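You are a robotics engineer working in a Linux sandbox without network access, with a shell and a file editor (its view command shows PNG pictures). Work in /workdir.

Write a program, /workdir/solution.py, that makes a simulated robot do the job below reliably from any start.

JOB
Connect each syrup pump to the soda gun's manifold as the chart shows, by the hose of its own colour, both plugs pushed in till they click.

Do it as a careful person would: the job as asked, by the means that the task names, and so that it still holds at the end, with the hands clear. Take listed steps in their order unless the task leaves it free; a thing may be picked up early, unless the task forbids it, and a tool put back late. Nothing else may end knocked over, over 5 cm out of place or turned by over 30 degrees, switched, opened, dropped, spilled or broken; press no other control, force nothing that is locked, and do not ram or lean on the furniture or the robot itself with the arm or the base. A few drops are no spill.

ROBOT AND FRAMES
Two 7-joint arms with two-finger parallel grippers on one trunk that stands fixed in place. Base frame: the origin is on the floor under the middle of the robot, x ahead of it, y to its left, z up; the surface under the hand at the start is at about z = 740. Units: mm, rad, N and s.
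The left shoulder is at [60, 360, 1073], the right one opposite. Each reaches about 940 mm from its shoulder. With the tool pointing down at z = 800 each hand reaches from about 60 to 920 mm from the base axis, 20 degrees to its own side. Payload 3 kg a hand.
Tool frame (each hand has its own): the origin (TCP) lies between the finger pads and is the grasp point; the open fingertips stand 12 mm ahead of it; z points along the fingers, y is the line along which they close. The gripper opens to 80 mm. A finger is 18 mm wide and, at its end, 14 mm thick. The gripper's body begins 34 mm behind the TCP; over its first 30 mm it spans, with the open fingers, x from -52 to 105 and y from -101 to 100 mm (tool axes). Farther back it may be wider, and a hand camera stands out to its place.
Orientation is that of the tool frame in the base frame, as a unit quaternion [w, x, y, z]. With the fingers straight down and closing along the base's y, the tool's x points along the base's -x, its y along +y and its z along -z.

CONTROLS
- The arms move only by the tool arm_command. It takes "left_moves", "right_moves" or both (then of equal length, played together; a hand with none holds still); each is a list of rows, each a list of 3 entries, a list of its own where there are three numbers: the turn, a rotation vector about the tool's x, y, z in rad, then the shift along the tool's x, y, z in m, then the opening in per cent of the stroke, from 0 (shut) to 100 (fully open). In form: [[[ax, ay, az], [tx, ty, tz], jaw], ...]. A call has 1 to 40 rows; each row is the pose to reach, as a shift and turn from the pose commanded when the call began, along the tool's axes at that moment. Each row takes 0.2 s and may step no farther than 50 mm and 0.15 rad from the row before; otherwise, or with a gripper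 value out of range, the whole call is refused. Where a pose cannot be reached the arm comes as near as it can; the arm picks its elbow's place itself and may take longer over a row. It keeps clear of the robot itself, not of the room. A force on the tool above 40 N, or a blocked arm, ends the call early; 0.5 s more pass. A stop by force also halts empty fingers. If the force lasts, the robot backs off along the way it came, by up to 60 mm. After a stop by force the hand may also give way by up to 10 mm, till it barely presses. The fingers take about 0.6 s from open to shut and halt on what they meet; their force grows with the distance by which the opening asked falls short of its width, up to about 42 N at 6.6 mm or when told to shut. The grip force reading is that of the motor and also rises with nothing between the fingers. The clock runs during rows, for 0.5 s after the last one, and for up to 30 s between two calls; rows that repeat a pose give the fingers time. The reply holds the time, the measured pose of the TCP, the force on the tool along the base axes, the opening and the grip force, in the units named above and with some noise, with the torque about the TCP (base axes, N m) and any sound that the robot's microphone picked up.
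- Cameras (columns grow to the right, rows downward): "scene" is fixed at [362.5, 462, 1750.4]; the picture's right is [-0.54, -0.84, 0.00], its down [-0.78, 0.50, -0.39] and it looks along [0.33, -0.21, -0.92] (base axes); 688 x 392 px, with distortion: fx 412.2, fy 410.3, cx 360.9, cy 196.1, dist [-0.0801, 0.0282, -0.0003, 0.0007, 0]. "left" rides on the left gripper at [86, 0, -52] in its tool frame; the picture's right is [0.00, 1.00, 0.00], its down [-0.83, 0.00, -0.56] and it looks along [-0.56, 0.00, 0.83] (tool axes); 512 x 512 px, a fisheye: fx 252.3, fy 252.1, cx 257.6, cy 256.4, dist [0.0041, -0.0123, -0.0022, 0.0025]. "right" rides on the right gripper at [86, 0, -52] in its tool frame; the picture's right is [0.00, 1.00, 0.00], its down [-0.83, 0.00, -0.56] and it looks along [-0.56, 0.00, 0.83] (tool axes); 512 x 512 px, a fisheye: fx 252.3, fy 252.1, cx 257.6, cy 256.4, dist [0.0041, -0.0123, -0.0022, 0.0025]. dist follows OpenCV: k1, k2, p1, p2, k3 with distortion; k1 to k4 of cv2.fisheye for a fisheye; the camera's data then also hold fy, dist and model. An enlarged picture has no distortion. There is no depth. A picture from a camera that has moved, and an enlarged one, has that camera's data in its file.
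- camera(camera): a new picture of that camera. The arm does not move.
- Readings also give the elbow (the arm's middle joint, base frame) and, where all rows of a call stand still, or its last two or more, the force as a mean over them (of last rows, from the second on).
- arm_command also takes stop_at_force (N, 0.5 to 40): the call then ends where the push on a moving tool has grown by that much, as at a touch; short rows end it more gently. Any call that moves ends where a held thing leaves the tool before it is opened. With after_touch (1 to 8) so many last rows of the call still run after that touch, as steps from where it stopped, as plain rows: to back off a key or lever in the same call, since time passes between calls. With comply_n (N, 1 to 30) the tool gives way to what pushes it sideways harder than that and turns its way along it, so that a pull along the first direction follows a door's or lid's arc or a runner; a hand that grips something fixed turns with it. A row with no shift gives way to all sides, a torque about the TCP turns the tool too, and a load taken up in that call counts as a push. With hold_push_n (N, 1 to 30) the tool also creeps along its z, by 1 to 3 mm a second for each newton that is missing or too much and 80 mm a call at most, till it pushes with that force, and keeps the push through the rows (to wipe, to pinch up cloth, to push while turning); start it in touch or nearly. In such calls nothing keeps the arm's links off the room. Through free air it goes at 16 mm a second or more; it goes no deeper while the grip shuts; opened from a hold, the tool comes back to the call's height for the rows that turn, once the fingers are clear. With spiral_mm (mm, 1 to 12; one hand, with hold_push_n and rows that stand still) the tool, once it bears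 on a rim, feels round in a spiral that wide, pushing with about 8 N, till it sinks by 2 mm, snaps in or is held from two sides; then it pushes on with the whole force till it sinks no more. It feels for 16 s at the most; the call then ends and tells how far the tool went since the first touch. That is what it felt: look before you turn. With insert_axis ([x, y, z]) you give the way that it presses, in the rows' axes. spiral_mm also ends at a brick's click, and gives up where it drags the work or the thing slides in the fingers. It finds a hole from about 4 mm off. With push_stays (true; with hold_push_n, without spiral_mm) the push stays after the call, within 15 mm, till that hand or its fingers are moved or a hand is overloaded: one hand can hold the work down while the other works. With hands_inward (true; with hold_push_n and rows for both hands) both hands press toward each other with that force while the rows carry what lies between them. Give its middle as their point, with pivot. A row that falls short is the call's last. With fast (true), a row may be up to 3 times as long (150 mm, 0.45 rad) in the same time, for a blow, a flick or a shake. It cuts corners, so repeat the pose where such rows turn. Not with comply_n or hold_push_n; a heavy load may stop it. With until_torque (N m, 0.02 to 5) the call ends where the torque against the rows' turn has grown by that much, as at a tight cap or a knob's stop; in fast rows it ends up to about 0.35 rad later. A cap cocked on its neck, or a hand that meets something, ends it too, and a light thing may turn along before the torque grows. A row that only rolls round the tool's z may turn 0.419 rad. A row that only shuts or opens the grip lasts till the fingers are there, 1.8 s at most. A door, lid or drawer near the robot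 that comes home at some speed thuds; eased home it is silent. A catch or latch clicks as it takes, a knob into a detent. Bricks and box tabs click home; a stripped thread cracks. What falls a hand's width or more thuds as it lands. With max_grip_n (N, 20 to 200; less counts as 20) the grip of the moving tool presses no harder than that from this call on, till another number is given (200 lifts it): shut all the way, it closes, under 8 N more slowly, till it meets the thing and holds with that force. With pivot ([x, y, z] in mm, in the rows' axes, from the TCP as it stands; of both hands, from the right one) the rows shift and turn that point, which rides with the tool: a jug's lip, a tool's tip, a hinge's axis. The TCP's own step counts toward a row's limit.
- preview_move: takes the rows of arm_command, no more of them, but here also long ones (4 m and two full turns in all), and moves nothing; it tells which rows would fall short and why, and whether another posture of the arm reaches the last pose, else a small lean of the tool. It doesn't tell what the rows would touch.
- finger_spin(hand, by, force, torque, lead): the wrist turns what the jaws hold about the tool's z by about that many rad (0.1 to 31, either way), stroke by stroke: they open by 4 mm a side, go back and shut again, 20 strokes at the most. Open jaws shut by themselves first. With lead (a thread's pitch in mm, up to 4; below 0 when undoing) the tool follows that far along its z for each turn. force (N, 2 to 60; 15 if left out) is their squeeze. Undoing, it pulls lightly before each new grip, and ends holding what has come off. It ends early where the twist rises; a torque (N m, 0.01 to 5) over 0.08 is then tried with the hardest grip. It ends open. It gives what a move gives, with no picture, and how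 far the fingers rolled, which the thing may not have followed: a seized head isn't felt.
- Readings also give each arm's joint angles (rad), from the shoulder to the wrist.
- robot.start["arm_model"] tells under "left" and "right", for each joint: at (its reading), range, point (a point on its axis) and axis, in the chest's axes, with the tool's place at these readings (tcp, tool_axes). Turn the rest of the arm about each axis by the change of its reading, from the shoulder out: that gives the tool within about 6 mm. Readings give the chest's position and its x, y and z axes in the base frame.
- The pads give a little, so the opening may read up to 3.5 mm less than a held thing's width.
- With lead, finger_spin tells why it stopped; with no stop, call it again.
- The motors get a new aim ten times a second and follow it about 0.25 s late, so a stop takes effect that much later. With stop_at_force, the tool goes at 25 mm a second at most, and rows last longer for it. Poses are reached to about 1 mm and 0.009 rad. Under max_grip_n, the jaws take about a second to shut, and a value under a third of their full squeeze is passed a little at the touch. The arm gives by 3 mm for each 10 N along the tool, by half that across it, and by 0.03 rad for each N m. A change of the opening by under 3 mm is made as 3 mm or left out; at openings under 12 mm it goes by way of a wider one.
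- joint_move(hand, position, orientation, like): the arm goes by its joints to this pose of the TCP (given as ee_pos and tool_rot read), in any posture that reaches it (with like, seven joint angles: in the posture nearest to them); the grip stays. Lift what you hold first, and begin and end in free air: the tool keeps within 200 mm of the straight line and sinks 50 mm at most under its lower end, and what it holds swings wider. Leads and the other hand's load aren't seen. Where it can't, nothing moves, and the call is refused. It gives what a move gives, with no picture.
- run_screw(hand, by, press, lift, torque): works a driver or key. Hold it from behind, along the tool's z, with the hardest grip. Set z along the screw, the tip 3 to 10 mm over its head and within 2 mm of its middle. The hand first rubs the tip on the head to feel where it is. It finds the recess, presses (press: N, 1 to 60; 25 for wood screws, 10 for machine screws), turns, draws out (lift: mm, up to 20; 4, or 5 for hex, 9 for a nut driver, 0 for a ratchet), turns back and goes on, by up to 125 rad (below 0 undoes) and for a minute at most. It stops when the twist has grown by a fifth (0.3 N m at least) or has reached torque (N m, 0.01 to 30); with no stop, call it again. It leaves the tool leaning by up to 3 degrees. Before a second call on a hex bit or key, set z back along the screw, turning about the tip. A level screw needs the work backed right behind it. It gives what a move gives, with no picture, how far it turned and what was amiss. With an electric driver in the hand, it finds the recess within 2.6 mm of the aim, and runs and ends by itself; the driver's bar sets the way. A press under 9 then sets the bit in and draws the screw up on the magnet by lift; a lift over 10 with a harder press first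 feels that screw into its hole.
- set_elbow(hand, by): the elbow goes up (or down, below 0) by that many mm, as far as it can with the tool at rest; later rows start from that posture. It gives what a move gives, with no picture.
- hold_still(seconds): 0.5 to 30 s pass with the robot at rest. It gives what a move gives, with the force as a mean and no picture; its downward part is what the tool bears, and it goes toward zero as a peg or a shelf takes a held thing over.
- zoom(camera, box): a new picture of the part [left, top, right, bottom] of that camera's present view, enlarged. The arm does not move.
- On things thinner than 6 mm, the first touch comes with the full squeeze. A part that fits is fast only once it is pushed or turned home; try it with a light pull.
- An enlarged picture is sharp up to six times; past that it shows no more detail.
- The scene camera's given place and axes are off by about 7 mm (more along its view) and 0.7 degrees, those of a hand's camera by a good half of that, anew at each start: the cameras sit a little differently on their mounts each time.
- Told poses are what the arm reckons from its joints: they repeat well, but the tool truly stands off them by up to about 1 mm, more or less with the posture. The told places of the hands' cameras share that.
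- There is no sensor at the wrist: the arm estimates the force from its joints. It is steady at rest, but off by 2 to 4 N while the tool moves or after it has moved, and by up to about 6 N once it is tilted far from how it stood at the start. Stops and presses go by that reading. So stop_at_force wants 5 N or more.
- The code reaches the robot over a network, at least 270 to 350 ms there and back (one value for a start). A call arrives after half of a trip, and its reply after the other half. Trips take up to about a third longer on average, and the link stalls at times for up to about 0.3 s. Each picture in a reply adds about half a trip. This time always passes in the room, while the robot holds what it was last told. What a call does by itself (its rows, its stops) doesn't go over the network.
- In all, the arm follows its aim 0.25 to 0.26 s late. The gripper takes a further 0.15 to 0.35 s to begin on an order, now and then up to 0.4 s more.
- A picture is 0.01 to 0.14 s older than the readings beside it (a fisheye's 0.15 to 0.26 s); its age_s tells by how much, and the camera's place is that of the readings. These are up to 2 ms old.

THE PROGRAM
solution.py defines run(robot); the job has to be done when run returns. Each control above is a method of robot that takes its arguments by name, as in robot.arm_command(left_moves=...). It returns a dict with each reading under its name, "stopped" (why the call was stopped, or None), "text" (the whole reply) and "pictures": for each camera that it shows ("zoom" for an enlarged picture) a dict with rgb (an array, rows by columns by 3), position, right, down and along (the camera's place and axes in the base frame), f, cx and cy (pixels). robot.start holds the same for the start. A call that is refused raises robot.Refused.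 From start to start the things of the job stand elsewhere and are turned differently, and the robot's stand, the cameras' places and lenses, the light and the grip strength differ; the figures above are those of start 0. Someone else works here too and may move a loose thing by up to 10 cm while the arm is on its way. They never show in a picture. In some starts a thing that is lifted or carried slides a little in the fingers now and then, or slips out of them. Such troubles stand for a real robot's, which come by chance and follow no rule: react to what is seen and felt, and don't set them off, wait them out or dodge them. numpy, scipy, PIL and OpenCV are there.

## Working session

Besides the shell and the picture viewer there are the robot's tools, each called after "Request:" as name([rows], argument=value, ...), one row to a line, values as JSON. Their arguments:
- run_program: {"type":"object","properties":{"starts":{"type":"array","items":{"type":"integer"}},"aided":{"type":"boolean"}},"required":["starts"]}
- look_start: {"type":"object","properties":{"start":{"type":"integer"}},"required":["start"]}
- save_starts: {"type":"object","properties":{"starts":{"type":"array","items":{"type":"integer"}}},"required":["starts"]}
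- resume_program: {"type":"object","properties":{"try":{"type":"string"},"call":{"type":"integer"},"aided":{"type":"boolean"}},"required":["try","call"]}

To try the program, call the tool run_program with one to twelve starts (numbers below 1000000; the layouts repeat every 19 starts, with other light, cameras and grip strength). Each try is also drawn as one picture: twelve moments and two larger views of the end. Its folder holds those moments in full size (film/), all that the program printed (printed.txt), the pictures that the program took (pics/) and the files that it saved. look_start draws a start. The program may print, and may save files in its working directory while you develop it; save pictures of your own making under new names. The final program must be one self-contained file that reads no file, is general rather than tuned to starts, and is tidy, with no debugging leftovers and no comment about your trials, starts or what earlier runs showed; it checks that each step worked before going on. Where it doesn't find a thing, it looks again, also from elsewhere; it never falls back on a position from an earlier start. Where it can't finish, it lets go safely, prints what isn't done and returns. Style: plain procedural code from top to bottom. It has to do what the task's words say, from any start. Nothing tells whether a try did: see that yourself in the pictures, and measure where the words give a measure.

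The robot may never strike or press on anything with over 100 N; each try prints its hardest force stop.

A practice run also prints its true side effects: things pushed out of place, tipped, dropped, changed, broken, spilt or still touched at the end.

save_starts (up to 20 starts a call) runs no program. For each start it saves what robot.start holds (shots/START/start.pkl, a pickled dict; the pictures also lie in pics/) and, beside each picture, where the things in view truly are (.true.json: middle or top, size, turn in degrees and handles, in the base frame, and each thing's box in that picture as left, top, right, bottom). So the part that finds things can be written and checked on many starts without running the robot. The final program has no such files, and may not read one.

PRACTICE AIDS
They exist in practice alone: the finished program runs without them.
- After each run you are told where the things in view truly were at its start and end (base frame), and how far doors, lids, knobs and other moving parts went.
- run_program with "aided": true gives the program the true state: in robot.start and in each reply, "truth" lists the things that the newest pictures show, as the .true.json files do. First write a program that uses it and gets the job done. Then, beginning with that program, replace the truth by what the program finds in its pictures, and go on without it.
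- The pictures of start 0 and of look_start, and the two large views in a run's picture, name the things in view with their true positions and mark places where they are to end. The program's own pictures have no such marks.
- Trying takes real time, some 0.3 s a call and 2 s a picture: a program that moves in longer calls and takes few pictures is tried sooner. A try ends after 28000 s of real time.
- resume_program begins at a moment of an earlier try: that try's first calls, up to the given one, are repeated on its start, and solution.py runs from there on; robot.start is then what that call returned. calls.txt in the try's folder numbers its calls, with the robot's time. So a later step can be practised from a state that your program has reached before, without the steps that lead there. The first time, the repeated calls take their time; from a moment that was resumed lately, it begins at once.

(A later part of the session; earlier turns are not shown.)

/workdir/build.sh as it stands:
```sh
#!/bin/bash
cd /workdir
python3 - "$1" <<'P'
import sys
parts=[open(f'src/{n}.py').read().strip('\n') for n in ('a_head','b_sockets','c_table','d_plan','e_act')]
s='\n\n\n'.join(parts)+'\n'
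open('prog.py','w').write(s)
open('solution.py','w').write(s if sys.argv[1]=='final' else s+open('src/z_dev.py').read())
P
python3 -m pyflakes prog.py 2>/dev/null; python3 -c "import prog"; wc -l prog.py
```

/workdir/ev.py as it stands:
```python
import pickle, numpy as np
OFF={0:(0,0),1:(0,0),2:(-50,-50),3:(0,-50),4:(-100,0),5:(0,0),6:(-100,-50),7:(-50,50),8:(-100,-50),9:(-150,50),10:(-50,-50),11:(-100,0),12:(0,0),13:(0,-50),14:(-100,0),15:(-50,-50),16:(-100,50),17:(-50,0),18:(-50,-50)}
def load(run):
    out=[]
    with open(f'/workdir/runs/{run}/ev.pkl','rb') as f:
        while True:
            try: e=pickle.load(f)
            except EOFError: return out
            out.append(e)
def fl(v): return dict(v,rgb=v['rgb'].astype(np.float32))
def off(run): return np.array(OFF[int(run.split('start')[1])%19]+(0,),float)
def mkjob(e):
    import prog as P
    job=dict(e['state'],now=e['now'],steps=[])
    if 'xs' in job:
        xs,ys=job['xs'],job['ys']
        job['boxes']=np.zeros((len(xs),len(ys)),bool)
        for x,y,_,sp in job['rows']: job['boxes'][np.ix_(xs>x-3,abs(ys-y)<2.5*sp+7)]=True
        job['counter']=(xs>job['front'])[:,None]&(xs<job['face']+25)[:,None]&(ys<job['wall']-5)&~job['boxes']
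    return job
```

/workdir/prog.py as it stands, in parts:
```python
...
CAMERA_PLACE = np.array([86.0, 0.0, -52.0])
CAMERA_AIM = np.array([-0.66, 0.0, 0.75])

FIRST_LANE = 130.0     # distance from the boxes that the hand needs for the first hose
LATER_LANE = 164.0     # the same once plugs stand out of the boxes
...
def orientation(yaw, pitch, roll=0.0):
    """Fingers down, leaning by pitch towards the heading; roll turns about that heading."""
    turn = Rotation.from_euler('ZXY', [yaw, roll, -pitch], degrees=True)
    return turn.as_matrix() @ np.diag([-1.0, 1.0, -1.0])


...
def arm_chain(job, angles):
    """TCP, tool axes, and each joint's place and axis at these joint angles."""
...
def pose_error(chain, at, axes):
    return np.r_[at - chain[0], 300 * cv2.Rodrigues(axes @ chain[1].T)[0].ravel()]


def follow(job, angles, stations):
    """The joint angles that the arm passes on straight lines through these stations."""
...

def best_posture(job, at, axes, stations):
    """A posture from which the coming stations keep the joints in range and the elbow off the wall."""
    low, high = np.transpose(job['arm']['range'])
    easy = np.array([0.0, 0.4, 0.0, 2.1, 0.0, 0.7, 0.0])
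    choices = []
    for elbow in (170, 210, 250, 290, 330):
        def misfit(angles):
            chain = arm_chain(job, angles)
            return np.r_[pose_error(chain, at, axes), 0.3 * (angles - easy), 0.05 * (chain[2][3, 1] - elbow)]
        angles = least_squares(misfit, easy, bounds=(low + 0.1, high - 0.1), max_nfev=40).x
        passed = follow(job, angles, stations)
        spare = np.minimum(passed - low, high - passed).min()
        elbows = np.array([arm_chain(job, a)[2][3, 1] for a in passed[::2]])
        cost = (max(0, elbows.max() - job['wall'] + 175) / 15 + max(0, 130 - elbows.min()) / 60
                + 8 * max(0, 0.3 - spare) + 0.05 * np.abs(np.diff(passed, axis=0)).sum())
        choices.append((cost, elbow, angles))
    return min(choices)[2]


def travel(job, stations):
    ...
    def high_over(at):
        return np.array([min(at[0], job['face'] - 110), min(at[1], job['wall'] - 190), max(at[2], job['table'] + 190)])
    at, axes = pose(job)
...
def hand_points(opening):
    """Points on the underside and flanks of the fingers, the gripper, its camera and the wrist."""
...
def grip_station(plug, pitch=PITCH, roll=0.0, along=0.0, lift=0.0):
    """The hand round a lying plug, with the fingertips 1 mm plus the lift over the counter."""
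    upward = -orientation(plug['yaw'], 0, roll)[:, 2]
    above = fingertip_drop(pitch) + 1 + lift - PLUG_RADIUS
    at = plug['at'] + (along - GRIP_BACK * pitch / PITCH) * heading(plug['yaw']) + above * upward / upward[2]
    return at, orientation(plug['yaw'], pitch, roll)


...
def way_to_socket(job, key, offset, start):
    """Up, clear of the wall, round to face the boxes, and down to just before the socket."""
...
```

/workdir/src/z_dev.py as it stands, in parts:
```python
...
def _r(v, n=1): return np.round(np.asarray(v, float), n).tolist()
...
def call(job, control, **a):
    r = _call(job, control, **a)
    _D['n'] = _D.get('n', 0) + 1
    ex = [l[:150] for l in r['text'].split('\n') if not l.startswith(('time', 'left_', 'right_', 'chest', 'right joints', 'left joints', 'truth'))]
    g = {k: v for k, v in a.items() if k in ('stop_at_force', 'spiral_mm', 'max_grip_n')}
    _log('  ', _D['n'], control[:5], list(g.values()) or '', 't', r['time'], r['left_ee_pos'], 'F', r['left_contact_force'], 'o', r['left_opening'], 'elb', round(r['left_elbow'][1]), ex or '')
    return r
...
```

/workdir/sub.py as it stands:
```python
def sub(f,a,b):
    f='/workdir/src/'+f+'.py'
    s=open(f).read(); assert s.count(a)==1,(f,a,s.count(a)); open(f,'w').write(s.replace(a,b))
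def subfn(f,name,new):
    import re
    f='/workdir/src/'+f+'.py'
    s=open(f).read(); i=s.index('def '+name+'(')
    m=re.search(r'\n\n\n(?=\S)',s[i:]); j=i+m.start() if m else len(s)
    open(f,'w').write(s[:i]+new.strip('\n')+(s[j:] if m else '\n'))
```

View /workdir/v/a.png

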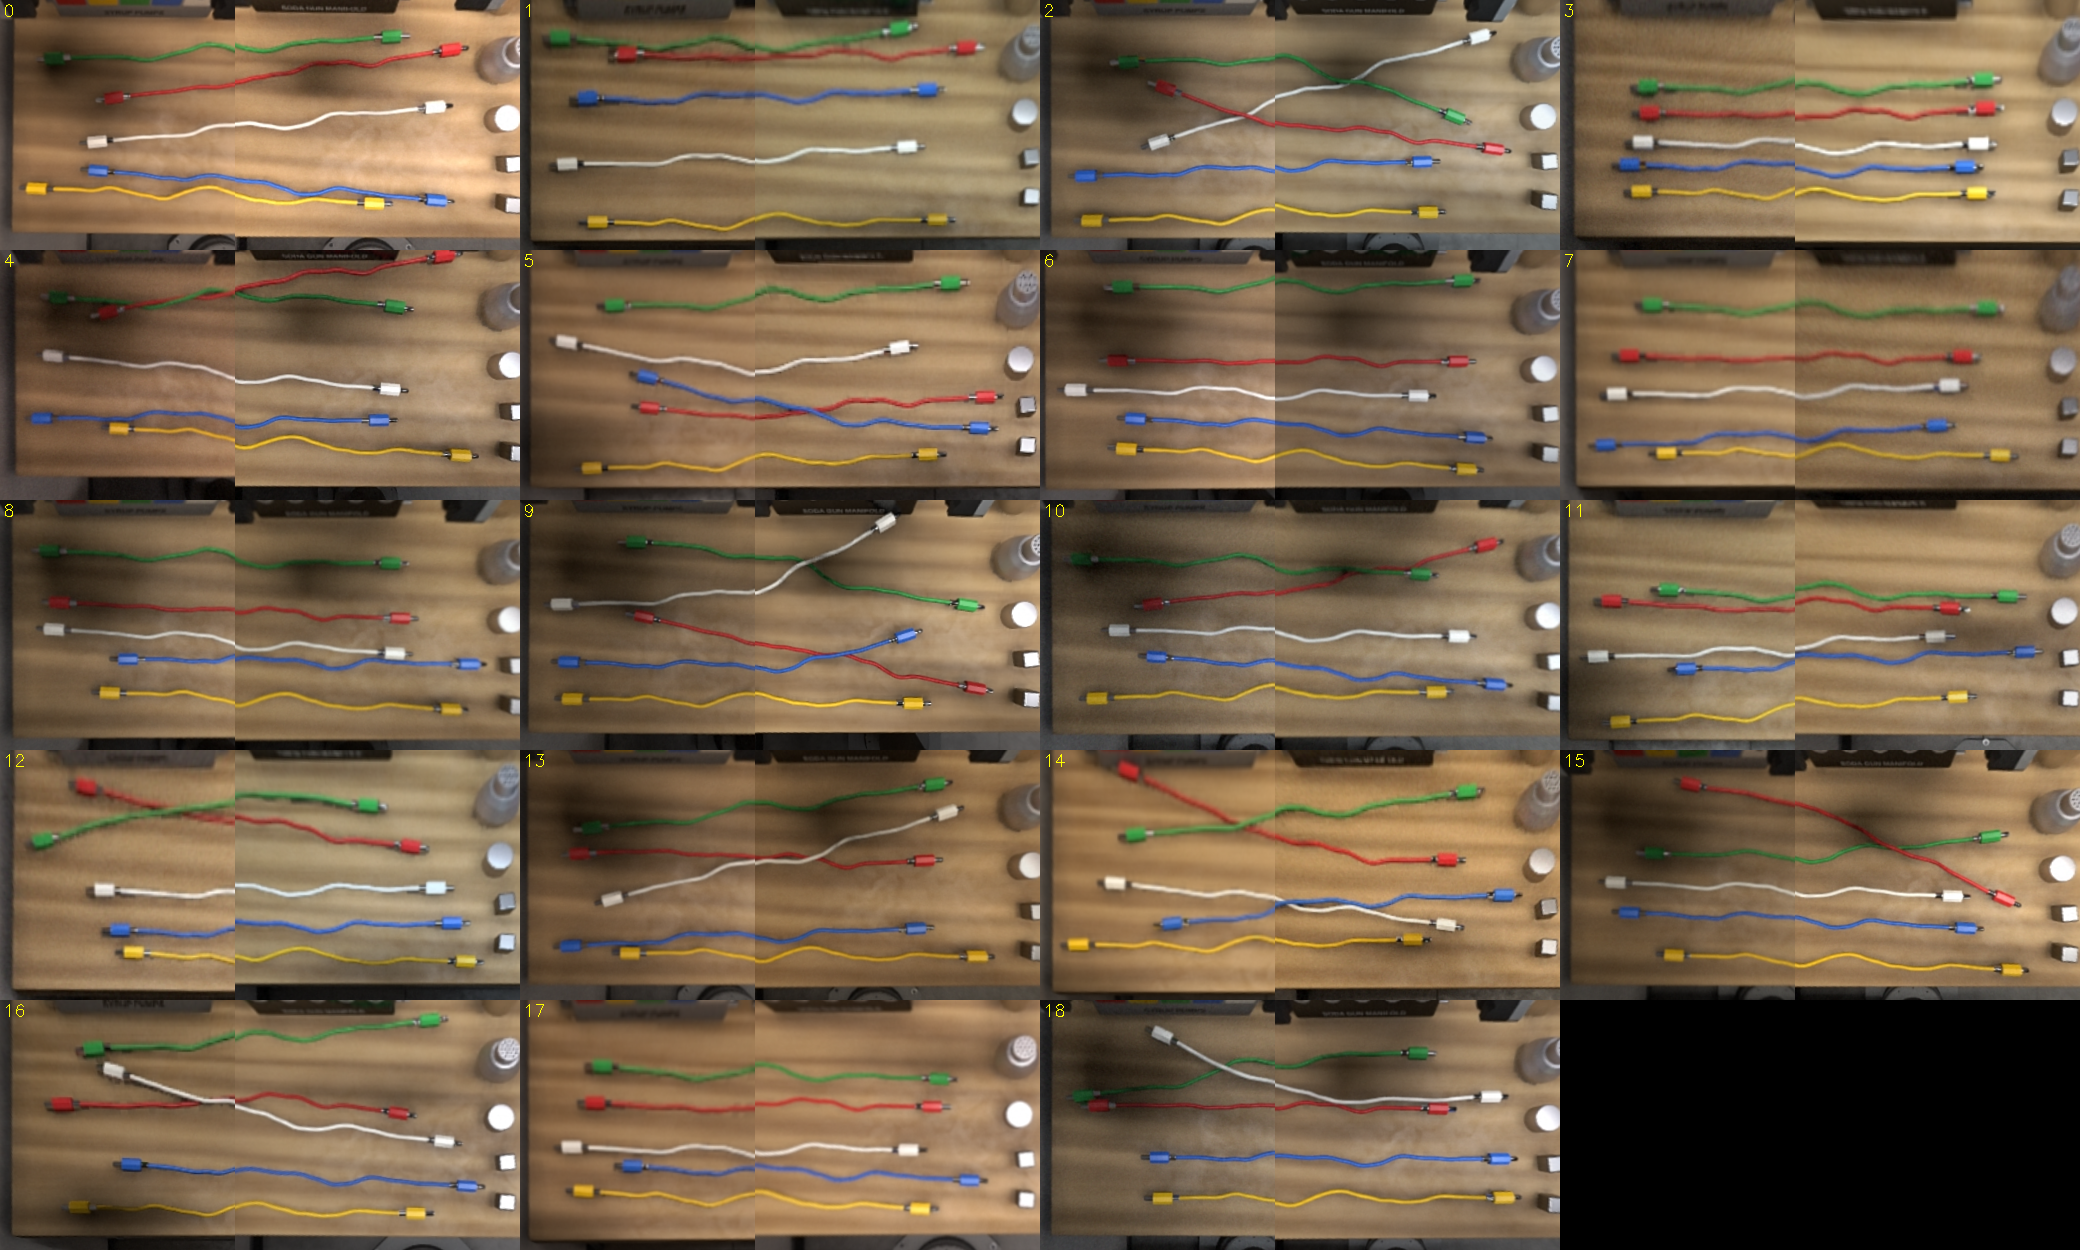

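```bash
cd /workdir && cp -r src src_011 && cat > p1.py <<'E'
from sub import *
subfn('a_head','best_posture','''
def best_posture(job, at, axes, stations):
    """A posture from which the coming stations keep the joints in range and the elbow off the wall."""
    low, high = np.transpose(job['arm']['range'])
    low[:2] = -0.4, 0.05
    choices = []
    for elbow in (130, 170, 210, 250, 290):
        def misfit(angles):
            chain = arm_chain(job, angles)
            return np.r_[pose_error(chain, at, axes), 0.3 * (angles - EASY_POSTURE), 0.05 * (chain[2][3, 1] - elbow)]
        angles = least_squares(misfit, EASY_POSTURE, bounds=(low + 0.1, high - 0.1), max_nfev=40).x
        passed = follow(job, angles, stations)
        spare = np.minimum(passed - low, high - passed).min()
        elbows = np.array([arm_chain(job, a)[2][3, 1] for a in passed[::2]])
        cost = (max(0, elbows.max() - job['wall'] + 175) / 15 + max(0, 130 - elbows.min()) / 60
                + 8 * max(0, 0.3 - spare) + 0.05 * np.abs(np.diff(passed, axis=0)).sum())
        choices.append((cost, elbow, angles))
    return min(choices)[2]
''')
sub('a_head',"CAMERA_AIM = np.array([-0.66, 0.0, 0.75])\n","CAMERA_AIM = np.array([-0.66, 0.0, 0.75])\nEASY_POSTURE = np.array([0.8, 0.6, -0.8, 2.2, 0.4, 0.7, 0.0])\n")
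sub('a_head',"""        return np.array([min(at[0], job['face'] - 110), min(at[1], job['wall'] - 190), max(at[2], job['table'] + 190)])""",
"""        return np.array([np.clip(at[0], 450, job['face'] - 110), min(at[1], job['wall'] - 190), max(at[2], job['table'] + 190)])""")
E
python3 p1.py && ./build.sh dev && cat > u6.py <<'E'
from ev import *; import prog as P, pickle, sys, time
np.set_printoptions(precision=2,suppress=True,linewidth=170)
base=pickle.load(open('moves.pkl','rb'))[0]['job']
rng=np.random.default_rng(int(sys.argv[1]))
low,high=np.transpose(base['arm']['range'])
H=P.hand_points(80)
def clear(job,Q):
    w=[];e=[];z=[];wr=[];ex=[]
    for q in Q:
        at,ax,pl,_=P.arm_chain(job,q); pts=at+H@ax.T
        w.append(job['wall']-pts[:,1].max()); e.append(pl[3,1]); wr.append(job['wall']-pl[4:,1].max()); z.append(pts[:,2].min()-job['table'])
    return min(w),job['wall']-max(e),min(e),min(wr),min(z)
rows=[]
for it in range(int(sys.argv[2])):
    dx,dy=list(set(OFF.values()))[rng.integers(len(set(OFF.values())))]
    job=dict(base,face=780.+dx,wall=611.+dy,table=740.)
    side=rng.integers(2); k=rng.integers(5)
    job['sockets']={('c',side):np.array([780.+dx,([508,464,420,376,332],[215,175,135,95,55])[side][k]+dy,790.])}
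    plug=dict(at=np.array([job['face']-rng.uniform(120,315),dy+(rng.uniform(430,575) if side==0 else rng.uniform(-70,130)),748.5]),yaw=(1-2*side)*rng.uniform(60,120))
    def high_over(at): return np.array([np.clip(at[0],450, job['face'] - 110), min(at[1], job['wall'] - 190), max(at[2], job['table'] + 190)])
    ov=[(np.array([job['face']-120,y,980.]),P.orientation(0,-20)) for y in (420+dy,110+dy)]
    if rng.random()<.5: ov=ov[::-1]
    q=P.follow(job,P.best_posture(job,high_over(ov[0][0]),ov[0][1],ov),ov); c0=clear(job,q[::2]); sp0=np.minimum(q-low,high-q).min()
    st=P.grip_station(plug); way=[(st[0]+80*P.UP,st[1]),st]+P.way_to_socket(job,('c',side),st[1].T@(plug['at']-st[0]),st)
    q1=P.best_posture(job,high_over(way[0][0]),st[1],way)
    err=np.abs(P.pose_error(P.arm_chain(job,q1),high_over(way[0][0]),st[1])).max()
    c1=clear(job,np.linspace(q[-1],q1,12))
    Q=P.follow(job,q1,way+[(way[-1][0]+[24,0,0],way[-1][1]),(way[-1][0]+[-46,0,120],way[-1][1]),(high_over(way[-1][0]+[-46,0,120]),way[-1][1])]); c2=clear(job,Q[::2]); sp=np.minimum(Q-low,high-Q).min(0)
    q2=P.best_posture(job,high_over(ov[0][0]),ov[0][1],ov); c3=clear(job,np.linspace(Q[-1],q2,12))
    rows.append([c0[1],c0[2],sp0,c1[0],c1[1],c1[3],c1[4],c2[1],c2[2],c2[3],sp.min(),Q[:,1].min(),Q[:,3].max(),c3[0],c3[1],c3[3],c3[4],err])
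    if sp.min()<.15 or c2[1]<140 or c1[0]<30 or c3[0]<30 or Q[:,1].min()<.15 or err>1: print(dx,dy,side,k,plug['at'][:2].round(),round(plug['yaw']),q1,'sp',sp.argmin(),round(sp.min(),2),'j2',round(Q[:,1].min(),2),np.round(c2),round(c1[0]),round(c3[0]))
R=np.array(rows)
for n,c in zip('ov_elbwall ov_elbmin ov_spare sw_hand sw_elb sw_wrist sw_z c_elbwall c_elbmin c_wrist c_spare c_j2min c_j4max b_hand b_elb b_wrist b_z err'.split(),R.T): print(n,np.percentile(c,[0,5,50,95,100]))
E
time python3 u6.py 0 120
```

```text
1124 prog.py
-100 -50 0 2 [502. 441.] 62 [ 1.82  0.77 -1.62  2.63  0.82  0.61  0.6 ] sp 3 0.39 j2 0.06 [ 69. 218. 130. 153.   1.] 89 89
-100 50 0 3 [433. 580.] 83 [ 1.7   0.81 -1.7   2.71  0.8   0.66  0.75] sp 3 0.31 j2 0.05 [ 50. 293. 130. 119.   1.] 89 133
-100 50 0 4 [405. 513.] 63 [ 1.73  0.8  -1.7   2.76  1.01  0.58  0.26] sp 3 0.21 j2 0.09 [ 99. 325. 130. 181.   1.] 89 177
0 0 0 0 [479. 570.] 61 [ 1.83  0.63 -1.73  2.73  0.7   0.47  0.55] sp 3 0.3 j2 0.35 [-11. 234. 170.  73.   1.] 135 24
-150 50 0 2 [424. 615.] 62 [ 1.73  0.8  -1.7   2.76  1.01  0.57  0.24] sp 3 0.27 j2 -0.08 [ -3. 270. 130.  79.   1.] 138 52
-100 0 0 4 [450. 468.] 75 [ 1.88  0.79 -1.73  2.75  0.79  0.63  0.73] sp 3 0.27 j2 0.05 [110. 269. 130. 180.   1.] 153 75
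-150 50 0 4 [326. 498.] 112 [ 1.6   0.83 -1.67  2.61  0.66  0.86  1.3 ] sp 3 0.06 j2 -0.1 [122. 275. 130. 198.   1.] 89 177
0 0 0 1 [490. 498.] 115 [ 1.58  0.82 -1.59  2.48  0.62  0.94  1.49] sp 3 0.55 j2 0.29 [ 44. 243. 130. 147.   1.] 142 19
-150 50 0 3 [354. 527.] 108 [ 1.62  0.82 -1.68  2.63  0.66  0.82  1.24] sp 3 0.15 j2 -0.1 [100. 247. 131. 170.   1.] 89 133
-100 50 0 1 [526. 578.] 82 [ 1.45  0.86 -1.53  2.48  0.84  0.73  0.73] sp 3 0.53 j2 0.11 [ 44. 311. 130. 120.   1.] 89 88
-100 -50 0 2 [368. 442.] 111 [ 1.87  0.79 -1.71  2.61  0.59  0.92  1.56] sp 3 0.14 j2 0.04 [ 81. 192. 130. 154.   1.] 89 89
-100 0 0 4 [385. 569.] 96 [ 1.81  0.79 -1.72  2.68  0.65  0.77  1.18] sp 3 0.17 j2 0.04 [ 11. 260. 130.  79.   1.] 155 67
-150 50 0 0 [425. 591.] 97 [ 1.66  0.82 -1.69  2.67  0.71  0.75  1.03] sp 3 0.33 j2 -0.05 [  8. 235. 130. 108.   1.] 89 94
-100 0 0 4 [413. 470.] 116 [ 1.73  0.8  -1.69  2.6   0.61  0.92  1.52] sp 3 0.31 j2 0.04 [ 94. 259. 130. 175.   1.] 89 175
-100 0 0 2 [537. 466.] 108 [ 1.44  0.85 -1.49  2.34  0.65  0.94  1.38] sp 3 0.47 j2 0.05 [ 85. 250. 130. 181.   1.] 89 89
ov_elbwall [350.6  350.6  410.63 459.93 459.93]
ov_elbmin [130.26 130.26 136.15 172.13 172.13]
ov_spare [0.61 0.61 0.84 1.03 1.03]
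sw_hand [ 76.96  87.55 134.85 399.   399.  ]
sw_elb [271.33 320.84 410.8  470.69 524.85]
sw_wrist [179.63 190.93 219.78 500.93 500.93]
sw_z [  5.88  67.99 173.5  175.64 175.65]
c_elbwall [191.65 232.39 350.46 450.77 489.84]
c_elbmin [ 56.22  71.35 129.87 181.75 245.15]
c_wrist [ 71.25  96.93 395.93 524.18 555.93]
c_spare [0.06 0.21 0.59 0.78 0.82]
c_j2min [-0.1   0.04  0.35  0.49  0.52]
c_j4max [1.98 2.09 2.41 2.82 2.98]
b_hand [ 18.51  54.22  89.   381.44 399.  ]
b_elb [198.1  238.29 359.01 511.8  530.66]
b_wrist [122.74 159.59 190.93 489.18 500.93]
b_z [ 45.15 120.44 172.28 175.65 175.65]
err [0. 0. 0. 0. 0.]
real	2m39.173s
user	2m36.444s
sys	0m0.067s
```

```bash
cd /workdir && for r in 0 1 2 4 14 18 9 10; do echo -n "$r: "; grep -o "elb -\?[0-9]*" runs/011_start$r/log.txt | cut -d' ' -f2 | sort -n | awk '{a[NR]=$1} END{print a[1],a[int(NR*.05)],a[int(NR/2)],a[int(NR*.95)],a[NR]}'; grep -h "leant\|blocked\|limit\|short" runs/011_start$r/log.txt | cut -c1-260 | head -4; done; python3 - <<'E'
import pickle,numpy as np
np.set_printoptions(precision=2,suppress=True,linewidth=170)
for d in [d for d in pickle.load(open('/workdir/moves.pkl','rb')) if d['kind']=='carry'][::5]: print(d['run'][4:],d['q0'],d['q1'],np.round(d['e0']),np.round(d['e1']))
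E
```

```text
0: 139 165 239 384 467
   66 joint  t 124.9 [632.1, 422.6, 976.0] F [0.0, 1.1, -0.1] o 79.9 elb 382 ['the left wrist leant on something, up to 63 N', 'stops so far: 1', 'stopped (left hand): the arm was blocked; the commanded pose is now the measured one']
   67 arm_c  t 127.3 [661.1, 421.9, 981.6] F [0.2, 1.8, -1.7] o 79.9 elb 336 ['the left wrist leant on something, up to 12 N', 'stops so far: 1']
   234 joint  t 497.0 [628.2, 524.4, 890.4] F [-2.5, -4.1, 1.3] o 23.6 elb 345 ['stops so far: 2, the hardest at 78 N', 'stopped (left hand): the force on the tool passed its limit at 78 N (the readings are from after the stop); the commanded pose is now the m
   360 joint  t 788.0 [656.5, 487.4, 1164.5] F [-1.2, -0.6, 1.5] o 23.6 elb 372 ['the left wrist leant on something, up to 17 N', 'stops so far: 3, the hardest at 78 N', 'stopped (left hand): the arm was blocked (hand on something outside); the commanded pose 
1: 141 149 235 380 430
   391 joint  t 888.1 [671.8, 421.8, 1145.5] F [0.9, 0.7, -1.3] o 23.7 elb 397 ['the left wrist leant on something, up to 37 N', 'stops so far: 1', 'stopped (left hand): the arm was blocked; the commanded pose is now the measured one']
2: 98 153 239 343 371
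4: 85 128 242 364 418
14: 121 143 221 360 412
   286 arm_c [36] t 639.0 [662.7, 375.5, 795.2] F [-5.0, -0.9, 1.9] o 15.6 elb 148 ['stops so far: 1, the hardest at 42 N', 'stopped in row 10 (left hand): the force on the tool passed its limit at 42 N (the readings are from after the stop); the commanded pos
18: 129 145 206 342 370
9: 59 137 233 393 558
   66 arm_c [12] t 136.0 [419.3, 546.8, 784.2] F [0.7, 0.2, 2.5] o 0.0 elb 558 ['the left forearm leant on something, up to 74 N', 'hardest press of base, trunk or arm so far: 70 N', 'stops so far: 1', 'stopped in row 9 (left hand): the arm was blocked; the co
   67 arm_c  t 137.6 [420.2, 547.9, 784.2] F [-0.3, 0.1, 2.5] o 0.0 elb 558 ['the left forearm leant on something, up to 47 N', 'hardest press of base, trunk or arm so far: 70 N', 'stops so far: 2', 'stopped in row 2 (left hand): the arm was blocked; the comma
   68 arm_c  t 139.8 [420.2, 472.3, 929.7] F [-0.1, 0.2, 2.1] o 0.0 elb 185 ['the left forearm leant on something, up to 24 N', 'hardest press of base, trunk or arm so far: 70 N', 'stops so far: 2']
   76 arm_c [12] t 158.9 [419.0, 533.7, 785.8] F [0.1, 0.1, 1.9] o 0.0 elb 557 ['the left forearm leant on something, up to 14 N', 'hardest press of base, trunk or arm so far: 70 N', 'stops so far: 3', 'stopped in row 9 (left hand): the arm was blocked (forear
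10: 86 161 251 343 380
start0 [ 0.35  0.64 -0.6   2.    0.    0.56  1.5 ] [-0.24  0.72  0.14  1.91 -0.21  0.17  0.04] [ 304.  321. 1286.] [ 325.  414. 1255.]
start0 [ 0.46  0.45 -0.68  2.35 -0.17  0.35  1.5 ] [-0.06  0.71  0.08  1.93 -0.29  0.16  0.26] [ 258.  321. 1330.] [ 329.  370. 1258.]
start1 [ 0.25  0.62  0.19  1.89  0.42  0.54 -1.5 ] [ 0.83  0.91 -0.47  1.67  0.53  0.35  0.11] [ 298.  284. 1284.] [ 287.  169. 1209.]
start1 [ 0.24  0.58  0.37  2.04  0.26  0.38 -1.23] [ 0.8   0.92 -0.41  1.61  0.37  0.37  0.27] [ 283.  275. 1296.] [ 290.  168. 1203.]
start2 [ 0.49  0.53  0.36  2.06  0.34  0.52 -1.64] [ 0.99  0.87 -0.52  1.77  0.54  0.33  0.19] [ 247.  227. 1306.] [ 253.  142. 1221.]
start2 [ 0.4   0.71  0.33  1.82 -0.02  0.34 -0.6 ] [ 0.72  0.75 -0.29  1.88  0.12  0.22  0.42] [ 295.  232. 1261.] [ 282.  198. 1249.]
start4 [ 0.73  0.53 -0.9   2.42  0.23  0.3   1.14] [-0.1   0.57 -0.18  2.26 -0.29 -0.07  0.03] [ 255.  273. 1320.] [ 296.  398. 1295.]
start4 [ 0.32  0.29  0.45  2.52  0.8   0.15 -1.51] [ 1.1   0.79 -0.56  1.97  0.65  0.24  0.12] [ 201.  276. 1355.] [ 222.  135. 1246.]
start9 [-0.62  0.17  0.    2.59 -0.94  0.41  2.08] [-0.13  0.48 -0.06  2.4  -0.8  -0.13  0.63] [ 170.  438. 1370.] [ 276.  393. 1316.]
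start9 [-0.75 -0.3   1.46  2.87  1.42  0.6  -2.34] [-1.8  -0.89  2.15  2.27  1.68  0.49 -0.92] [  53.  242. 1377.] [ 189.  108. 1236.]
start10 [ 0.73  0.49 -0.78  2.37 -0.    0.34  1.36] [-0.08  0.62  0.04  2.13 -0.18  0.05  0.13] [ 249.  269. 1324.] [ 310.  377. 1283.]
start10 [-1.59 -0.48  1.79  2.75  0.36  0.49  1.73] [-2.68 -0.67  2.83  2.06  0.85  0.15 -0.58] [ 144.  200. 1345.] [ 302.  269. 1272.]
start14 [ 0.24  0.3   0.26  2.45  0.83  0.24 -1.59] [ 0.85  0.66 -0.42  2.14  0.75  0.11 -0.19] [ 219.  299. 1352.] [ 252.  192. 1277.]
start14 [-2.02 -0.44  1.91  2.76  0.29  0.24  1.28] [-2.   -0.95  2.15  2.15  1.64  0.57 -1.  ] [ 200.  249. 1347.] [ 240.  132. 1221.]
start18 [ 0.25  0.54  0.32  2.06  0.38  0.46 -1.52] [ 0.97  0.85 -0.49  1.79  0.49  0.31  0.23] [ 275.  279. 1305.] [ 254.  146. 1226.]
start18 [ 0.25  0.46  0.49  2.27  0.3   0.29 -1.3 ] [ 0.98  0.89 -0.48  1.71  0.41  0.35  0.35] [ 250.  271. 1323.] [ 253.  138. 1214.]
```

```bash
cd /workdir && grep -n "^   \(6[2-9]\|7[0-7]\) " runs/011_start9/log.txt | cut -c1-130; ls runs/011_start9; sed -n 62,69p runs/011_start9/calls.txt | cut -c1-420
```

```text
55:   62 arm_c  t 120.7 [509.4, 160.8, 979.9] F [0.2, -1.1, 1.6] o 79.9 elb 131 
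58:   64 joint  t 128.8 [419.1, 472.0, 930.0] F [-0.3, -0.2, 2.7] o 79.9 elb 189 
59:   65 arm_c  t 130.5 [418.6, 545.8, 856.5] F [-0.2, -0.2, 1.5] o 0.0 elb 435 
60:   66 arm_c [12] t 136.0 [419.3, 546.8, 784.2] F [0.7, 0.2, 2.5] o 0.0 elb 558 ['the left forearm leant on something, up to 74 
61:   67 arm_c  t 137.6 [420.2, 547.9, 784.2] F [-0.3, 0.1, 2.5] o 0.0 elb 558 ['the left forearm leant on something, up to 47 N',
63:   68 arm_c  t 139.8 [420.2, 472.3, 929.7] F [-0.1, 0.2, 2.1] o 0.0 elb 185 ['the left forearm leant on something, up to 24 N',
64:   69 joint  t 142.5 [479.5, 436.0, 1010.4] F [2.1, -0.6, 0.3] o 0.0 elb 225 ['hardest press of base, trunk or arm so far: 70 N
65:   70 arm_c  t 143.8 [480.4, 436.1, 1010.6] F [1.6, -0.5, 0.4] o 79.5 elb 226 ['hardest press of base, trunk or arm so far: 70 
66:   72 arm_c  t 146.9 [478.5, 125.7, 1010.1] F [0.8, -0.2, 1.5] o 79.5 elb 156 ['hardest press of base, trunk or arm so far: 70 
69:   74 joint  t 152.7 [418.6, 472.3, 929.9] F [0.2, -0.9, 2.7] o 79.5 elb 190 ['hardest press of base, trunk or arm so far: 70 N
70:   75 arm_c  t 155.0 [419.1, 533.7, 856.4] F [-0.2, 0.0, 2.9] o 0.0 elb 435 ['hardest press of base, trunk or arm so far: 70 N'
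71:   76 arm_c [12] t 158.9 [419.0, 533.7, 785.8] F [0.1, 0.1, 1.9] o 0.0 elb 557 ['the left forearm leant on something, up to 14 
72:   77 arm_c  t 160.7 [419.0, 534.3, 885.6] F [0.1, 0.3, 1.1] o 0.0 elb 317 ['hardest press of base, trunk or arm so far: 70 N',
calls.txt
ev.pkl
film
film.png
log.txt
pics
printed.txt
solution.py
62 120.7 s arm_command
63 121.0 s camera
64 128.8 s joint_move
65 130.5 s arm_command
66 136.0 s arm_command
67 137.6 s arm_command
68 139.8 s arm_command
69 142.5 s joint_move
```

```bash
cd /workdir && python3 - <<'E'
from sub import *
sub('a_head',"for elbow in (130, 170, 210, 250, 290):","for elbow in (140, 180, 220, 260, 300):")
sub('a_head',"max(0, 130 - elbows.min()) / 60","max(0, 140 - elbows.min()) / 40")
sub('z_dev',"'elb', round(r['left_elbow'][1]), ex or '')","'elb', round(r['left_elbow'][1]), ex or '', '|', _r(r['left_joint angles'], 2))")
s=open('u6.py').read()
s=s.replace("if sp.min()<.15 or c2[1]<140 or c1[0]<30 or c3[0]<30 or Q[:,1].min()<.15 or err>1: print(","if min(c1[4],c3[4])<110: print('DIP',np.round([c1[4],c3[4]]),q[-1],q1,Q[-1],q2)\n    if sp.min()<.2 or c2[1]<140 or c1[0]<30 or c3[0]<30 or err>1: print(")
open('u6.py','w').write(s)
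E
./build.sh dev; python3 u6.py 0 70 > o1.txt & python3 u6.py 1 70 > o2.txt; wait; cat o1.txt; grep -v "^[a-z]" o2.txt
```

```text
1124 prog.py
DIP [ 95. 164.] [ 1.23  0.79 -1.13  1.59  0.74  1.6  -0.03] [ 0.18  0.24  0.43  2.2   0.38  0.73 -1.77] [ 1.23  0.38 -0.81  2.24  0.33  0.34  0.21] [ 0.94  0.74 -1.26  1.81  0.58  1.48 -0.52]
-100 50 0 4 [405. 513.] 63 [ 1.8   0.61 -1.8   2.79  0.73  0.43  0.44] sp 3 0.14 j2 0.04 [ 99. 302. 180. 181.   2.] 89 177
0 0 0 0 [479. 570.] 61 [ 1.84  0.59 -1.75  2.74  0.64  0.45  0.6 ] sp 3 0.29 j2 0.33 [-11. 236. 180.  74.   1.] 135 24
DIP [170.  92.] [ 1.67  0.68 -1.46  2.06  0.71  1.48 -0.14] [ 1.74  0.76 -1.72  2.76  0.97  0.54  0.27] [-0.16 -0.06 -0.03  2.68  0.37  0.18 -0.55] [ 1.2   0.6  -1.53  2.18  0.47  1.34 -0.63]
DIP [ 99. 163.] [ 1.08  0.97 -1.16  1.33  0.86  1.73 -0.05] [ 0.45  0.36  0.25  2.02  0.38  0.66 -1.45] [ 1.09  0.49 -0.73  2.06  0.41  0.41  0.12] [ 0.81  0.93 -1.26  1.57  0.72  1.62 -0.55]
DIP [ 93. 171.] [ 0.96  0.79 -1.3   1.81  0.62  1.51 -0.56] [ 0.35  0.25  0.09  2.22  0.47  0.44 -1.09] [ 1.32  0.49 -0.81  2.09  0.37  0.42  0.31] [ 1.26  0.84 -1.19  1.59  0.78  1.62 -0.06]
DIP [ 77. 151.] [ 1.27  0.86 -1.27  1.67  0.79  1.63 -0.17] [ 0.22  0.33  0.28  2.13  0.29  0.43 -0.91] [ 1.14  0.37 -0.69  2.2   0.18  0.35  0.36] [ 0.87  0.85 -1.33  1.78  0.65  1.53 -0.65]
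DIP [169.  62.] [ 1.21  0.64 -1.54  2.17  0.5   1.35 -0.65] [ 1.61  0.79 -1.68  2.62  0.61  0.83  1.34] [-0.56 -0.1   0.56  2.73  0.32  0.15 -0.29] [ 1.67  0.71 -1.48  2.06  0.74  1.5  -0.16]
-150 50 0 4 [326. 498.] 112 [ 1.61  0.79 -1.68  2.62  0.61  0.83  1.34] sp 3 0.05 j2 -0.1 [122. 272. 140. 198.   1.] 89 177
DIP [ 72. 162.] [ 1.42  0.69 -1.22  1.81  0.7   1.51 -0.02] [ 0.09  0.33  0.59  2.14  0.26  0.66 -1.52] [ 1.43  0.37 -0.85  2.26  0.18  0.36  0.48] [ 1.11  0.61 -1.37  2.02  0.5   1.39 -0.51]
DIP [176. 109.] [ 1.45  0.73 -1.33  1.88  0.72  1.53 -0.14] [ 1.8   0.61 -1.8   2.8   0.77  0.42  0.36] [ 0.    0.07 -0.25  2.55 -0.38  0.16  0.09] [ 1.02  0.7  -1.39  1.99  0.54  1.42 -0.64]
-100 50 0 0 [369. 563.] 60 [ 1.8   0.61 -1.8   2.8   0.77  0.42  0.36] sp 3 0.06 j2 0.07 [  8. 237. 180. 120.   2.] 134 21
DIP [102. 176.] [ 0.9   0.94 -1.29  1.58  0.76  1.65 -0.49] [ 0.66  0.53 -0.03  1.73  0.48  0.78 -1.45] [ 1.24  0.61 -0.83  1.96  0.55  0.49  0.12] [ 1.07  1.02 -1.14  1.2   0.92  1.78  0.04]
0 0 0 1 [490. 498.] 115 [ 1.58  0.77 -1.59  2.48  0.57  0.92  1.53] sp 3 0.54 j2 0.28 [ 44. 231. 140. 147.   1.] 142 23
DIP [100. 158.] [ 1.08  0.97 -1.16  1.33  0.86  1.73 -0.05] [ 0.23  0.37  0.22  2.02  0.37  0.58 -1.25] [ 1.02  0.46 -0.66  2.06  0.33  0.4   0.18] [ 0.81  0.93 -1.26  1.57  0.72  1.62 -0.55]
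DIP [169.  54.] [ 1.21  0.64 -1.54  2.17  0.5   1.35 -0.65] [ 1.63  0.78 -1.69  2.63  0.62  0.8   1.27] [-0.97 -0.11  0.91  2.7   0.57  0.19 -0.59] [ 1.67  0.71 -1.48  2.06  0.74  1.5  -0.16]
-150 50 0 3 [354. 527.] 108 [ 1.63  0.78 -1.69  2.63  0.62  0.8   1.27] sp 3 0.14 j2 -0.11 [100. 244. 140. 170.   1.] 89 133
DIP [ 94. 169.] [ 1.39  0.69 -1.12  1.72  0.7   1.52  0.08] [ 0.11  0.2   0.61  2.3   0.39  0.6  -1.56] [ 1.5   0.42 -0.91  2.23  0.29  0.38  0.42] [ 1.19  0.56 -1.34  2.03  0.48  1.38 -0.4 ]
DIP [ 79. 159.] [ 1.27  0.86 -1.27  1.67  0.79  1.63 -0.17] [ 0.21  0.35  0.28  2.04  0.38  0.72 -1.6 ] [ 1.22  0.37 -0.81  2.25  0.33  0.33  0.18] [ 0.87  0.85 -1.33  1.78  0.65  1.53 -0.65]
ov_elbwall [252.04 256.11 390.71 448.77 448.77]
ov_elbmin [140.31 140.31 148.36 216.06 219.83]
ov_spare [0.7  0.71 0.88 1.16 1.17]
sw_hand [ 88.14  88.95 141.78 399.   399.  ]
sw_elb [252.04 256.57 400.98 480.83 520.57]
sw_wrist [190.93 190.93 221.04 500.93 500.93]
sw_z [ 72.45  93.42 172.5  175.64 175.65]
c_elbwall [202.27 220.47 306.74 467.31 480.56]
c_elbmin [ 61.27  74.31 139.9  187.97 219.77]
c_wrist [ 71.25  89.11 395.93 513.76 524.94]
c_spare [0.05 0.18 0.57 0.78 0.81]
c_j2min [-0.11  0.04  0.32  0.47  0.53]
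c_j4max [1.97 2.09 2.41 2.86 2.98]
b_hand [ 21.05  47.5   89.   374.   392.2 ]
b_elb [209.51 225.19 334.77 505.15 520.69]
b_wrist [126.85 151.   190.93 475.93 497.46]
b_z [ 53.65 110.1  171.05 175.65 175.65]
err [0.   0.   0.   0.   0.03]
DIP [ 65. 169.] [ 1.21  0.61 -1.37  2.03  0.52  1.4  -0.43] [ 0.16  0.23  0.64  2.32  0.27  0.39 -0.99] [ 1.4   0.42 -0.77  2.15  0.16  0.41  0.58] [ 1.41  0.73 -1.16  1.71  0.74  1.55  0.05]
DIP [168.  85.] [ 1.21  0.64 -1.54  2.17  0.5   1.35 -0.65] [ 1.68  0.77 -1.71  2.69  0.68  0.69  0.98] [-0.25 -0.05 -0.05  2.7  -0.48  0.13  0.14] [ 1.67  0.71 -1.48  2.06  0.74  1.5  -0.16]
-150 50 0 0 [322. 585.] 92 [ 1.68  0.77 -1.71  2.69  0.68  0.69  0.98] sp 3 0.04 j2 -0.05 [  8. 232. 140. 114.   1.] 89 94
DIP [169.  54.] [ 1.21  0.64 -1.54  2.17  0.5   1.35 -0.65] [ 1.63  0.78 -1.69  2.63  0.62  0.81  1.28] [-0.97 -0.11  0.92  2.7   0.57  0.19 -0.59] [ 1.67  0.71 -1.48  2.06  0.74  1.5  -0.16]
-150 50 0 3 [357. 508.] 108 [ 1.63  0.78 -1.69  2.63  0.62  0.81  1.28] sp 3 0.13 j2 -0.11 [119. 244. 140. 189.   1.] 89 133
DIP [168.  51.] [ 1.21  0.64 -1.54  2.17  0.5   1.35 -0.65] [ 1.69  0.77 -1.71  2.7   0.71  0.66  0.9 ] [-1.38 -0.13  1.23  2.65  0.73  0.25 -0.81] [ 1.67  0.71 -1.48  2.06  0.74  1.5  -0.16]
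-150 50 0 1 [342. 607.] 88 [ 1.69  0.77 -1.71  2.7   0.71  0.66  0.9 ] sp 3 0.08 j2 -0.13 [ 24. 188. 140.  91.   2.] 89 88
DIP [173.  54.] [ 1.21  0.64 -1.54  2.17  0.5   1.35 -0.65] [ 1.79  0.61 -1.8   2.78  0.66  0.46  0.6 ] [-1.07 -0.13  1.03  2.69  0.63  0.2  -0.63] [ 1.67  0.71 -1.48  2.06  0.74  1.5  -0.16]
-150 50 0 3 [353. 620.] 69 [ 1.79  0.61 -1.8   2.78  0.66  0.46  0.6 ] sp 3 0.04 j2 -0.13 [  2. 231. 180.  76.   2.] 89 133
DIP [ 29. 164.] [ 1.21  0.61 -1.37  2.03  0.52  1.4  -0.43] [-0.01  0.44  0.85  2.13 -0.02  0.56 -1.13] [ 1.21  0.22 -0.75  2.39 -0.05  0.28  0.54] [ 1.41  0.73 -1.16  1.71  0.74  1.55  0.05]
DIP [ 45. 165.] [ 1.13  0.67 -1.4   2.01  0.55  1.42 -0.55] [ 0.06  0.29  0.67  2.23  0.24  0.5  -1.21] [ 1.29  0.19 -0.91  2.46  0.04  0.24  0.38] [ 1.45  0.74 -1.27  1.8   0.74  1.54 -0.05]
DIP [171.  85.] [ 1.02  0.73 -1.41  1.99  0.57  1.43 -0.65] [ 1.56  0.8  -1.65  2.57  0.61  0.9   1.46] [-0.37  0.06  0.18  2.53  0.27  0.21 -0.45] [ 1.46  0.76 -1.35  1.88  0.74  1.54 -0.16]
DIP [ 47. 167.] [ 0.9   0.94 -1.29  1.58  0.76  1.65 -0.49] [ 0.32  0.51  0.43  1.87  0.12  0.58 -0.98] [ 0.99  0.52 -0.52  1.91  0.15  0.47  0.44] [ 1.07  1.02 -1.14  1.2   0.92  1.78  0.04]
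DIP [170.  85.] [ 1.67  0.68 -1.46  2.06  0.71  1.48 -0.14] [ 1.58  0.79 -1.67  2.59  0.6   0.89  1.46] [-0.48 -0.05  0.2   2.7  -0.43  0.12  0.1 ] [ 1.2   0.6  -1.53  2.18  0.47  1.34 -0.63]
-150 50 0 0 [327. 509.] 119 [ 1.58  0.79 -1.67  2.59  0.6   0.89  1.46] sp 3 0.09 j2 -0.05 [  8. 225. 140. 120.   1.] 135 35
DIP [ 64. 164.] [ 1.21  0.61 -1.37  2.03  0.52  1.4  -0.43] [ 0.1   0.38  0.55  2.1   0.13  0.48 -0.96] [ 1.28  0.33 -0.7   2.24  0.01  0.36  0.62] [ 1.41  0.73 -1.16  1.71  0.74  1.55  0.05]
-100 -50 0 2 [372. 458.] 106 [ 1.9   0.75 -1.72  2.63  0.54  0.87  1.53] sp 3 0.13 j2 0.04 [ 69. 188. 140. 139.   1.] 153 48
DIP [109. 166.] [ 1.23  0.79 -1.13  1.59  0.74  1.6  -0.03] [ 0.42  0.48  0.16  1.83  0.37  0.74 -1.46] [ 1.31  0.45 -0.84  2.17  0.38  0.38  0.24] [ 0.94  0.74 -1.26  1.81  0.58  1.48 -0.52]
DIP [ 90. 170.] [ 0.9   0.94 -1.29  1.58  0.76  1.65 -0.49] [ 0.64  0.51  0.1   1.84  0.2   0.48 -0.58] [ 0.9   0.41 -0.57  2.11  0.24  0.36  0.19] [ 1.07  1.02 -1.14  1.2   0.92  1.78  0.04]
DIP [ 82. 173.] [ 0.96  0.79 -1.3   1.81  0.62  1.51 -0.56] [ 0.27  0.25  0.25  2.16  0.42  0.78 -1.85] [ 1.28  0.4  -0.86  2.23  0.4   0.35  0.16] [ 1.26  0.84 -1.19  1.59  0.78  1.62 -0.06]
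-150 50 0 4 [353. 519.] 77 [ 1.72  0.77 -1.72  2.74  0.8   0.6   0.64] sp 3 0.07 j2 -0.1 [109. 278. 140. 179.   1.] 153 68
DIP [ 52. 166.] [ 0.83  1.   -1.34  1.56  0.79  1.67 -0.59] [ 0.17  0.41  0.33  1.97  0.3   0.65 -1.36] [ 0.99  0.45 -0.63  2.07  0.29  0.39  0.21] [ 1.1   1.03 -1.24  1.32  0.93  1.78 -0.08]
DIP [ 94. 165.] [ 1.42  0.69 -1.22  1.81  0.7   1.51 -0.02] [ 0.24  0.21  0.36  2.28  0.43  0.47 -1.23] [ 1.48  0.34 -0.95  2.33  0.26  0.32  0.37] [ 1.11  0.61 -1.37  2.02  0.5   1.39 -0.51]
```

```bash
cd /workdir && python3 - <<'E'
from sub import *
sub('a_head',"""+ 8 * max(0, 0.3 - spare) + 0.05 * np.abs(np.diff(passed, axis=0)).sum())""","""+ 8 * max(0, 0.3 - spare) + 0.2 * np.abs(angles - job['now']['left_joint angles'])[:3].sum())""")
sub('a_head',"for elbow in (140, 180, 220, 260, 300):","for elbow in (150, 185, 220, 255, 290):")
s=open('u6.py').read()
s=s.replace("    side=rng","    job['now']={'left_joint angles':np.array([.8,.7,-.6,2,.3,.3,.2])}\n    side=rng")
s=s.replace("    st=P.grip_station(plug);","    job['now']={'left_joint angles':q[-1]}\n    st=P.grip_station(plug);")
s=s.replace("    q2=P.best","    job['now']={'left_joint angles':Q[-1]}\n    q2=P.best")
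s=s.replace("min(c1[4],c3[4])<110","min(c1[4],c3[4])<60").replace("sp.min()<.2 ","sp.min()<.08 ")
open('u6.py','w').write(s)
E
./build.sh dev; python3 u6.py 0 70 > o1.txt & python3 u6.py 1 70 > o2.txt; wait; cat o1.txt; grep -v "^[a-z]" o2.txt; grep -n "^   \(28[0-9]\) " runs/011_start14/log.txt | cut -c1-250
```

```text
1124 prog.py
-150 50 0 4 [326. 498.] 112 [ 1.62  0.75 -1.69  2.62  0.57  0.81  1.37] sp 3 0.05 j2 -0.1 [122. 269. 149. 198.   1.] 89 177
-100 50 0 0 [369. 563.] 60 [ 1.81  0.6  -1.81  2.8   0.74  0.41  0.38] sp 3 0.06 j2 0.07 [  8. 236. 185. 120.   2.] 134 36
ov_elbwall [252.04 260.61 320.94 439.6  440.84]
ov_elbmin [148.36 149.21 185.21 239.15 254.85]
ov_spare [0.82 0.82 0.99 1.18 1.18]
sw_hand [ 84.88  89.   141.78 399.   399.  ]
sw_elb [252.04 260.89 358.29 475.89 483.66]
sw_wrist [190.93 190.93 221.04 500.93 500.93]
sw_z [110.22 129.35 169.61 175.65 175.65]
c_elbwall [182.97 193.42 321.53 461.65 475.58]
c_elbmin [ 62.32  74.31 149.69 219.69 235.25]
c_wrist [ 71.25  89.11 395.93 515.85 541.91]
c_spare [0.05 0.17 0.55 0.78 0.81]
c_j2min [-0.12  0.04  0.3   0.45  0.53]
c_j4max [1.97 2.06 2.42 2.83 2.99]
b_hand [ 35.7   71.07  89.   374.   399.  ]
b_elb [192.89 210.28 305.91 498.39 510.74]
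b_wrist [147.26 173.51 190.93 475.93 495.19]
b_z [ 92.45 136.43 173.79 175.65 175.65]
err [0. 0. 0. 0. 0.]
-150 50 0 0 [322. 585.] 92 [ 1.69  0.73 -1.72  2.7   0.63  0.67  1.02] sp 3 0.02 j2 -0.05 [  8. 229. 150. 114.   1.] 89 94
-150 50 0 1 [342. 607.] 88 [ 1.71  0.73 -1.73  2.71  0.65  0.64  0.94] sp 3 0.07 j2 -0.09 [ 24. 181. 150.  91.   2.] 89 89
-150 50 0 4 [353. 519.] 77 [ 1.73  0.73 -1.73  2.74  0.75  0.57  0.68] sp 3 0.05 j2 -0.09 [109. 286. 150. 179.   1.] 153 85
284:   280 arm_c [8] t 621.0 [395.8, 431.2, 756.1] F [-0.7, 1.3, 4.2] o 25.1 elb 221 
285:   281 arm_c  t 622.7 [395.8, 431.1, 756.2] F [-1.1, 0.8, 4.3] o 16.0 elb 222 
287:   282 arm_c  t 630.1 [636.3, 375.0, 797.8] F [0.7, -2.0, 4.5] o 16.0 elb 146 
288:   284 arm_c [12] t 634.0 [654.1, 375.5, 797.1] F [1.5, -2.9, 2.3] o 16.0 elb 148 ["stopped in row 13 (left hand): the force on the tool changed by as much as was asked; the commanded pose now lies on the row's line, as far along as t"]
289:   285 arm_c [28] t 636.1 [654.2, 375.1, 797.4] F [-3.6, -2.8, 3.5] o 16.0 elb 147 ["stopped in row 6 (left hand): the force on the tool changed by as much as was asked; the commanded pose now lies on the row's line, as far along as th"]
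290:   286 arm_c [36] t 639.0 [662.7, 375.5, 795.2] F [-5.0, -0.9, 1.9] o 15.6 elb 148 ['stops so far: 1, the hardest at 42 N', 'stopped in row 10 (left hand): the force on the tool passed its limit at 42 N (the readings are from after the stop); the
292:   287 arm_c  t 641.1 [662.7, 375.5, 795.2] F [0.9, -0.4, 1.5] o 23.6 elb 148 ['stops so far: 1, the hardest at 42 N']
293:   288 arm_c [8] t 642.8 [656.1, 374.4, 797.7] F [-0.1, -0.7, 1.2] o 23.6 elb 147 ['stops so far: 1, the hardest at 42 N']
294:   289 arm_c  t 644.5 [655.9, 374.5, 797.5] F [1.1, -1.4, 0.8] o 0.0 elb 147 ['stops so far: 1, the hardest at 42 N']
```

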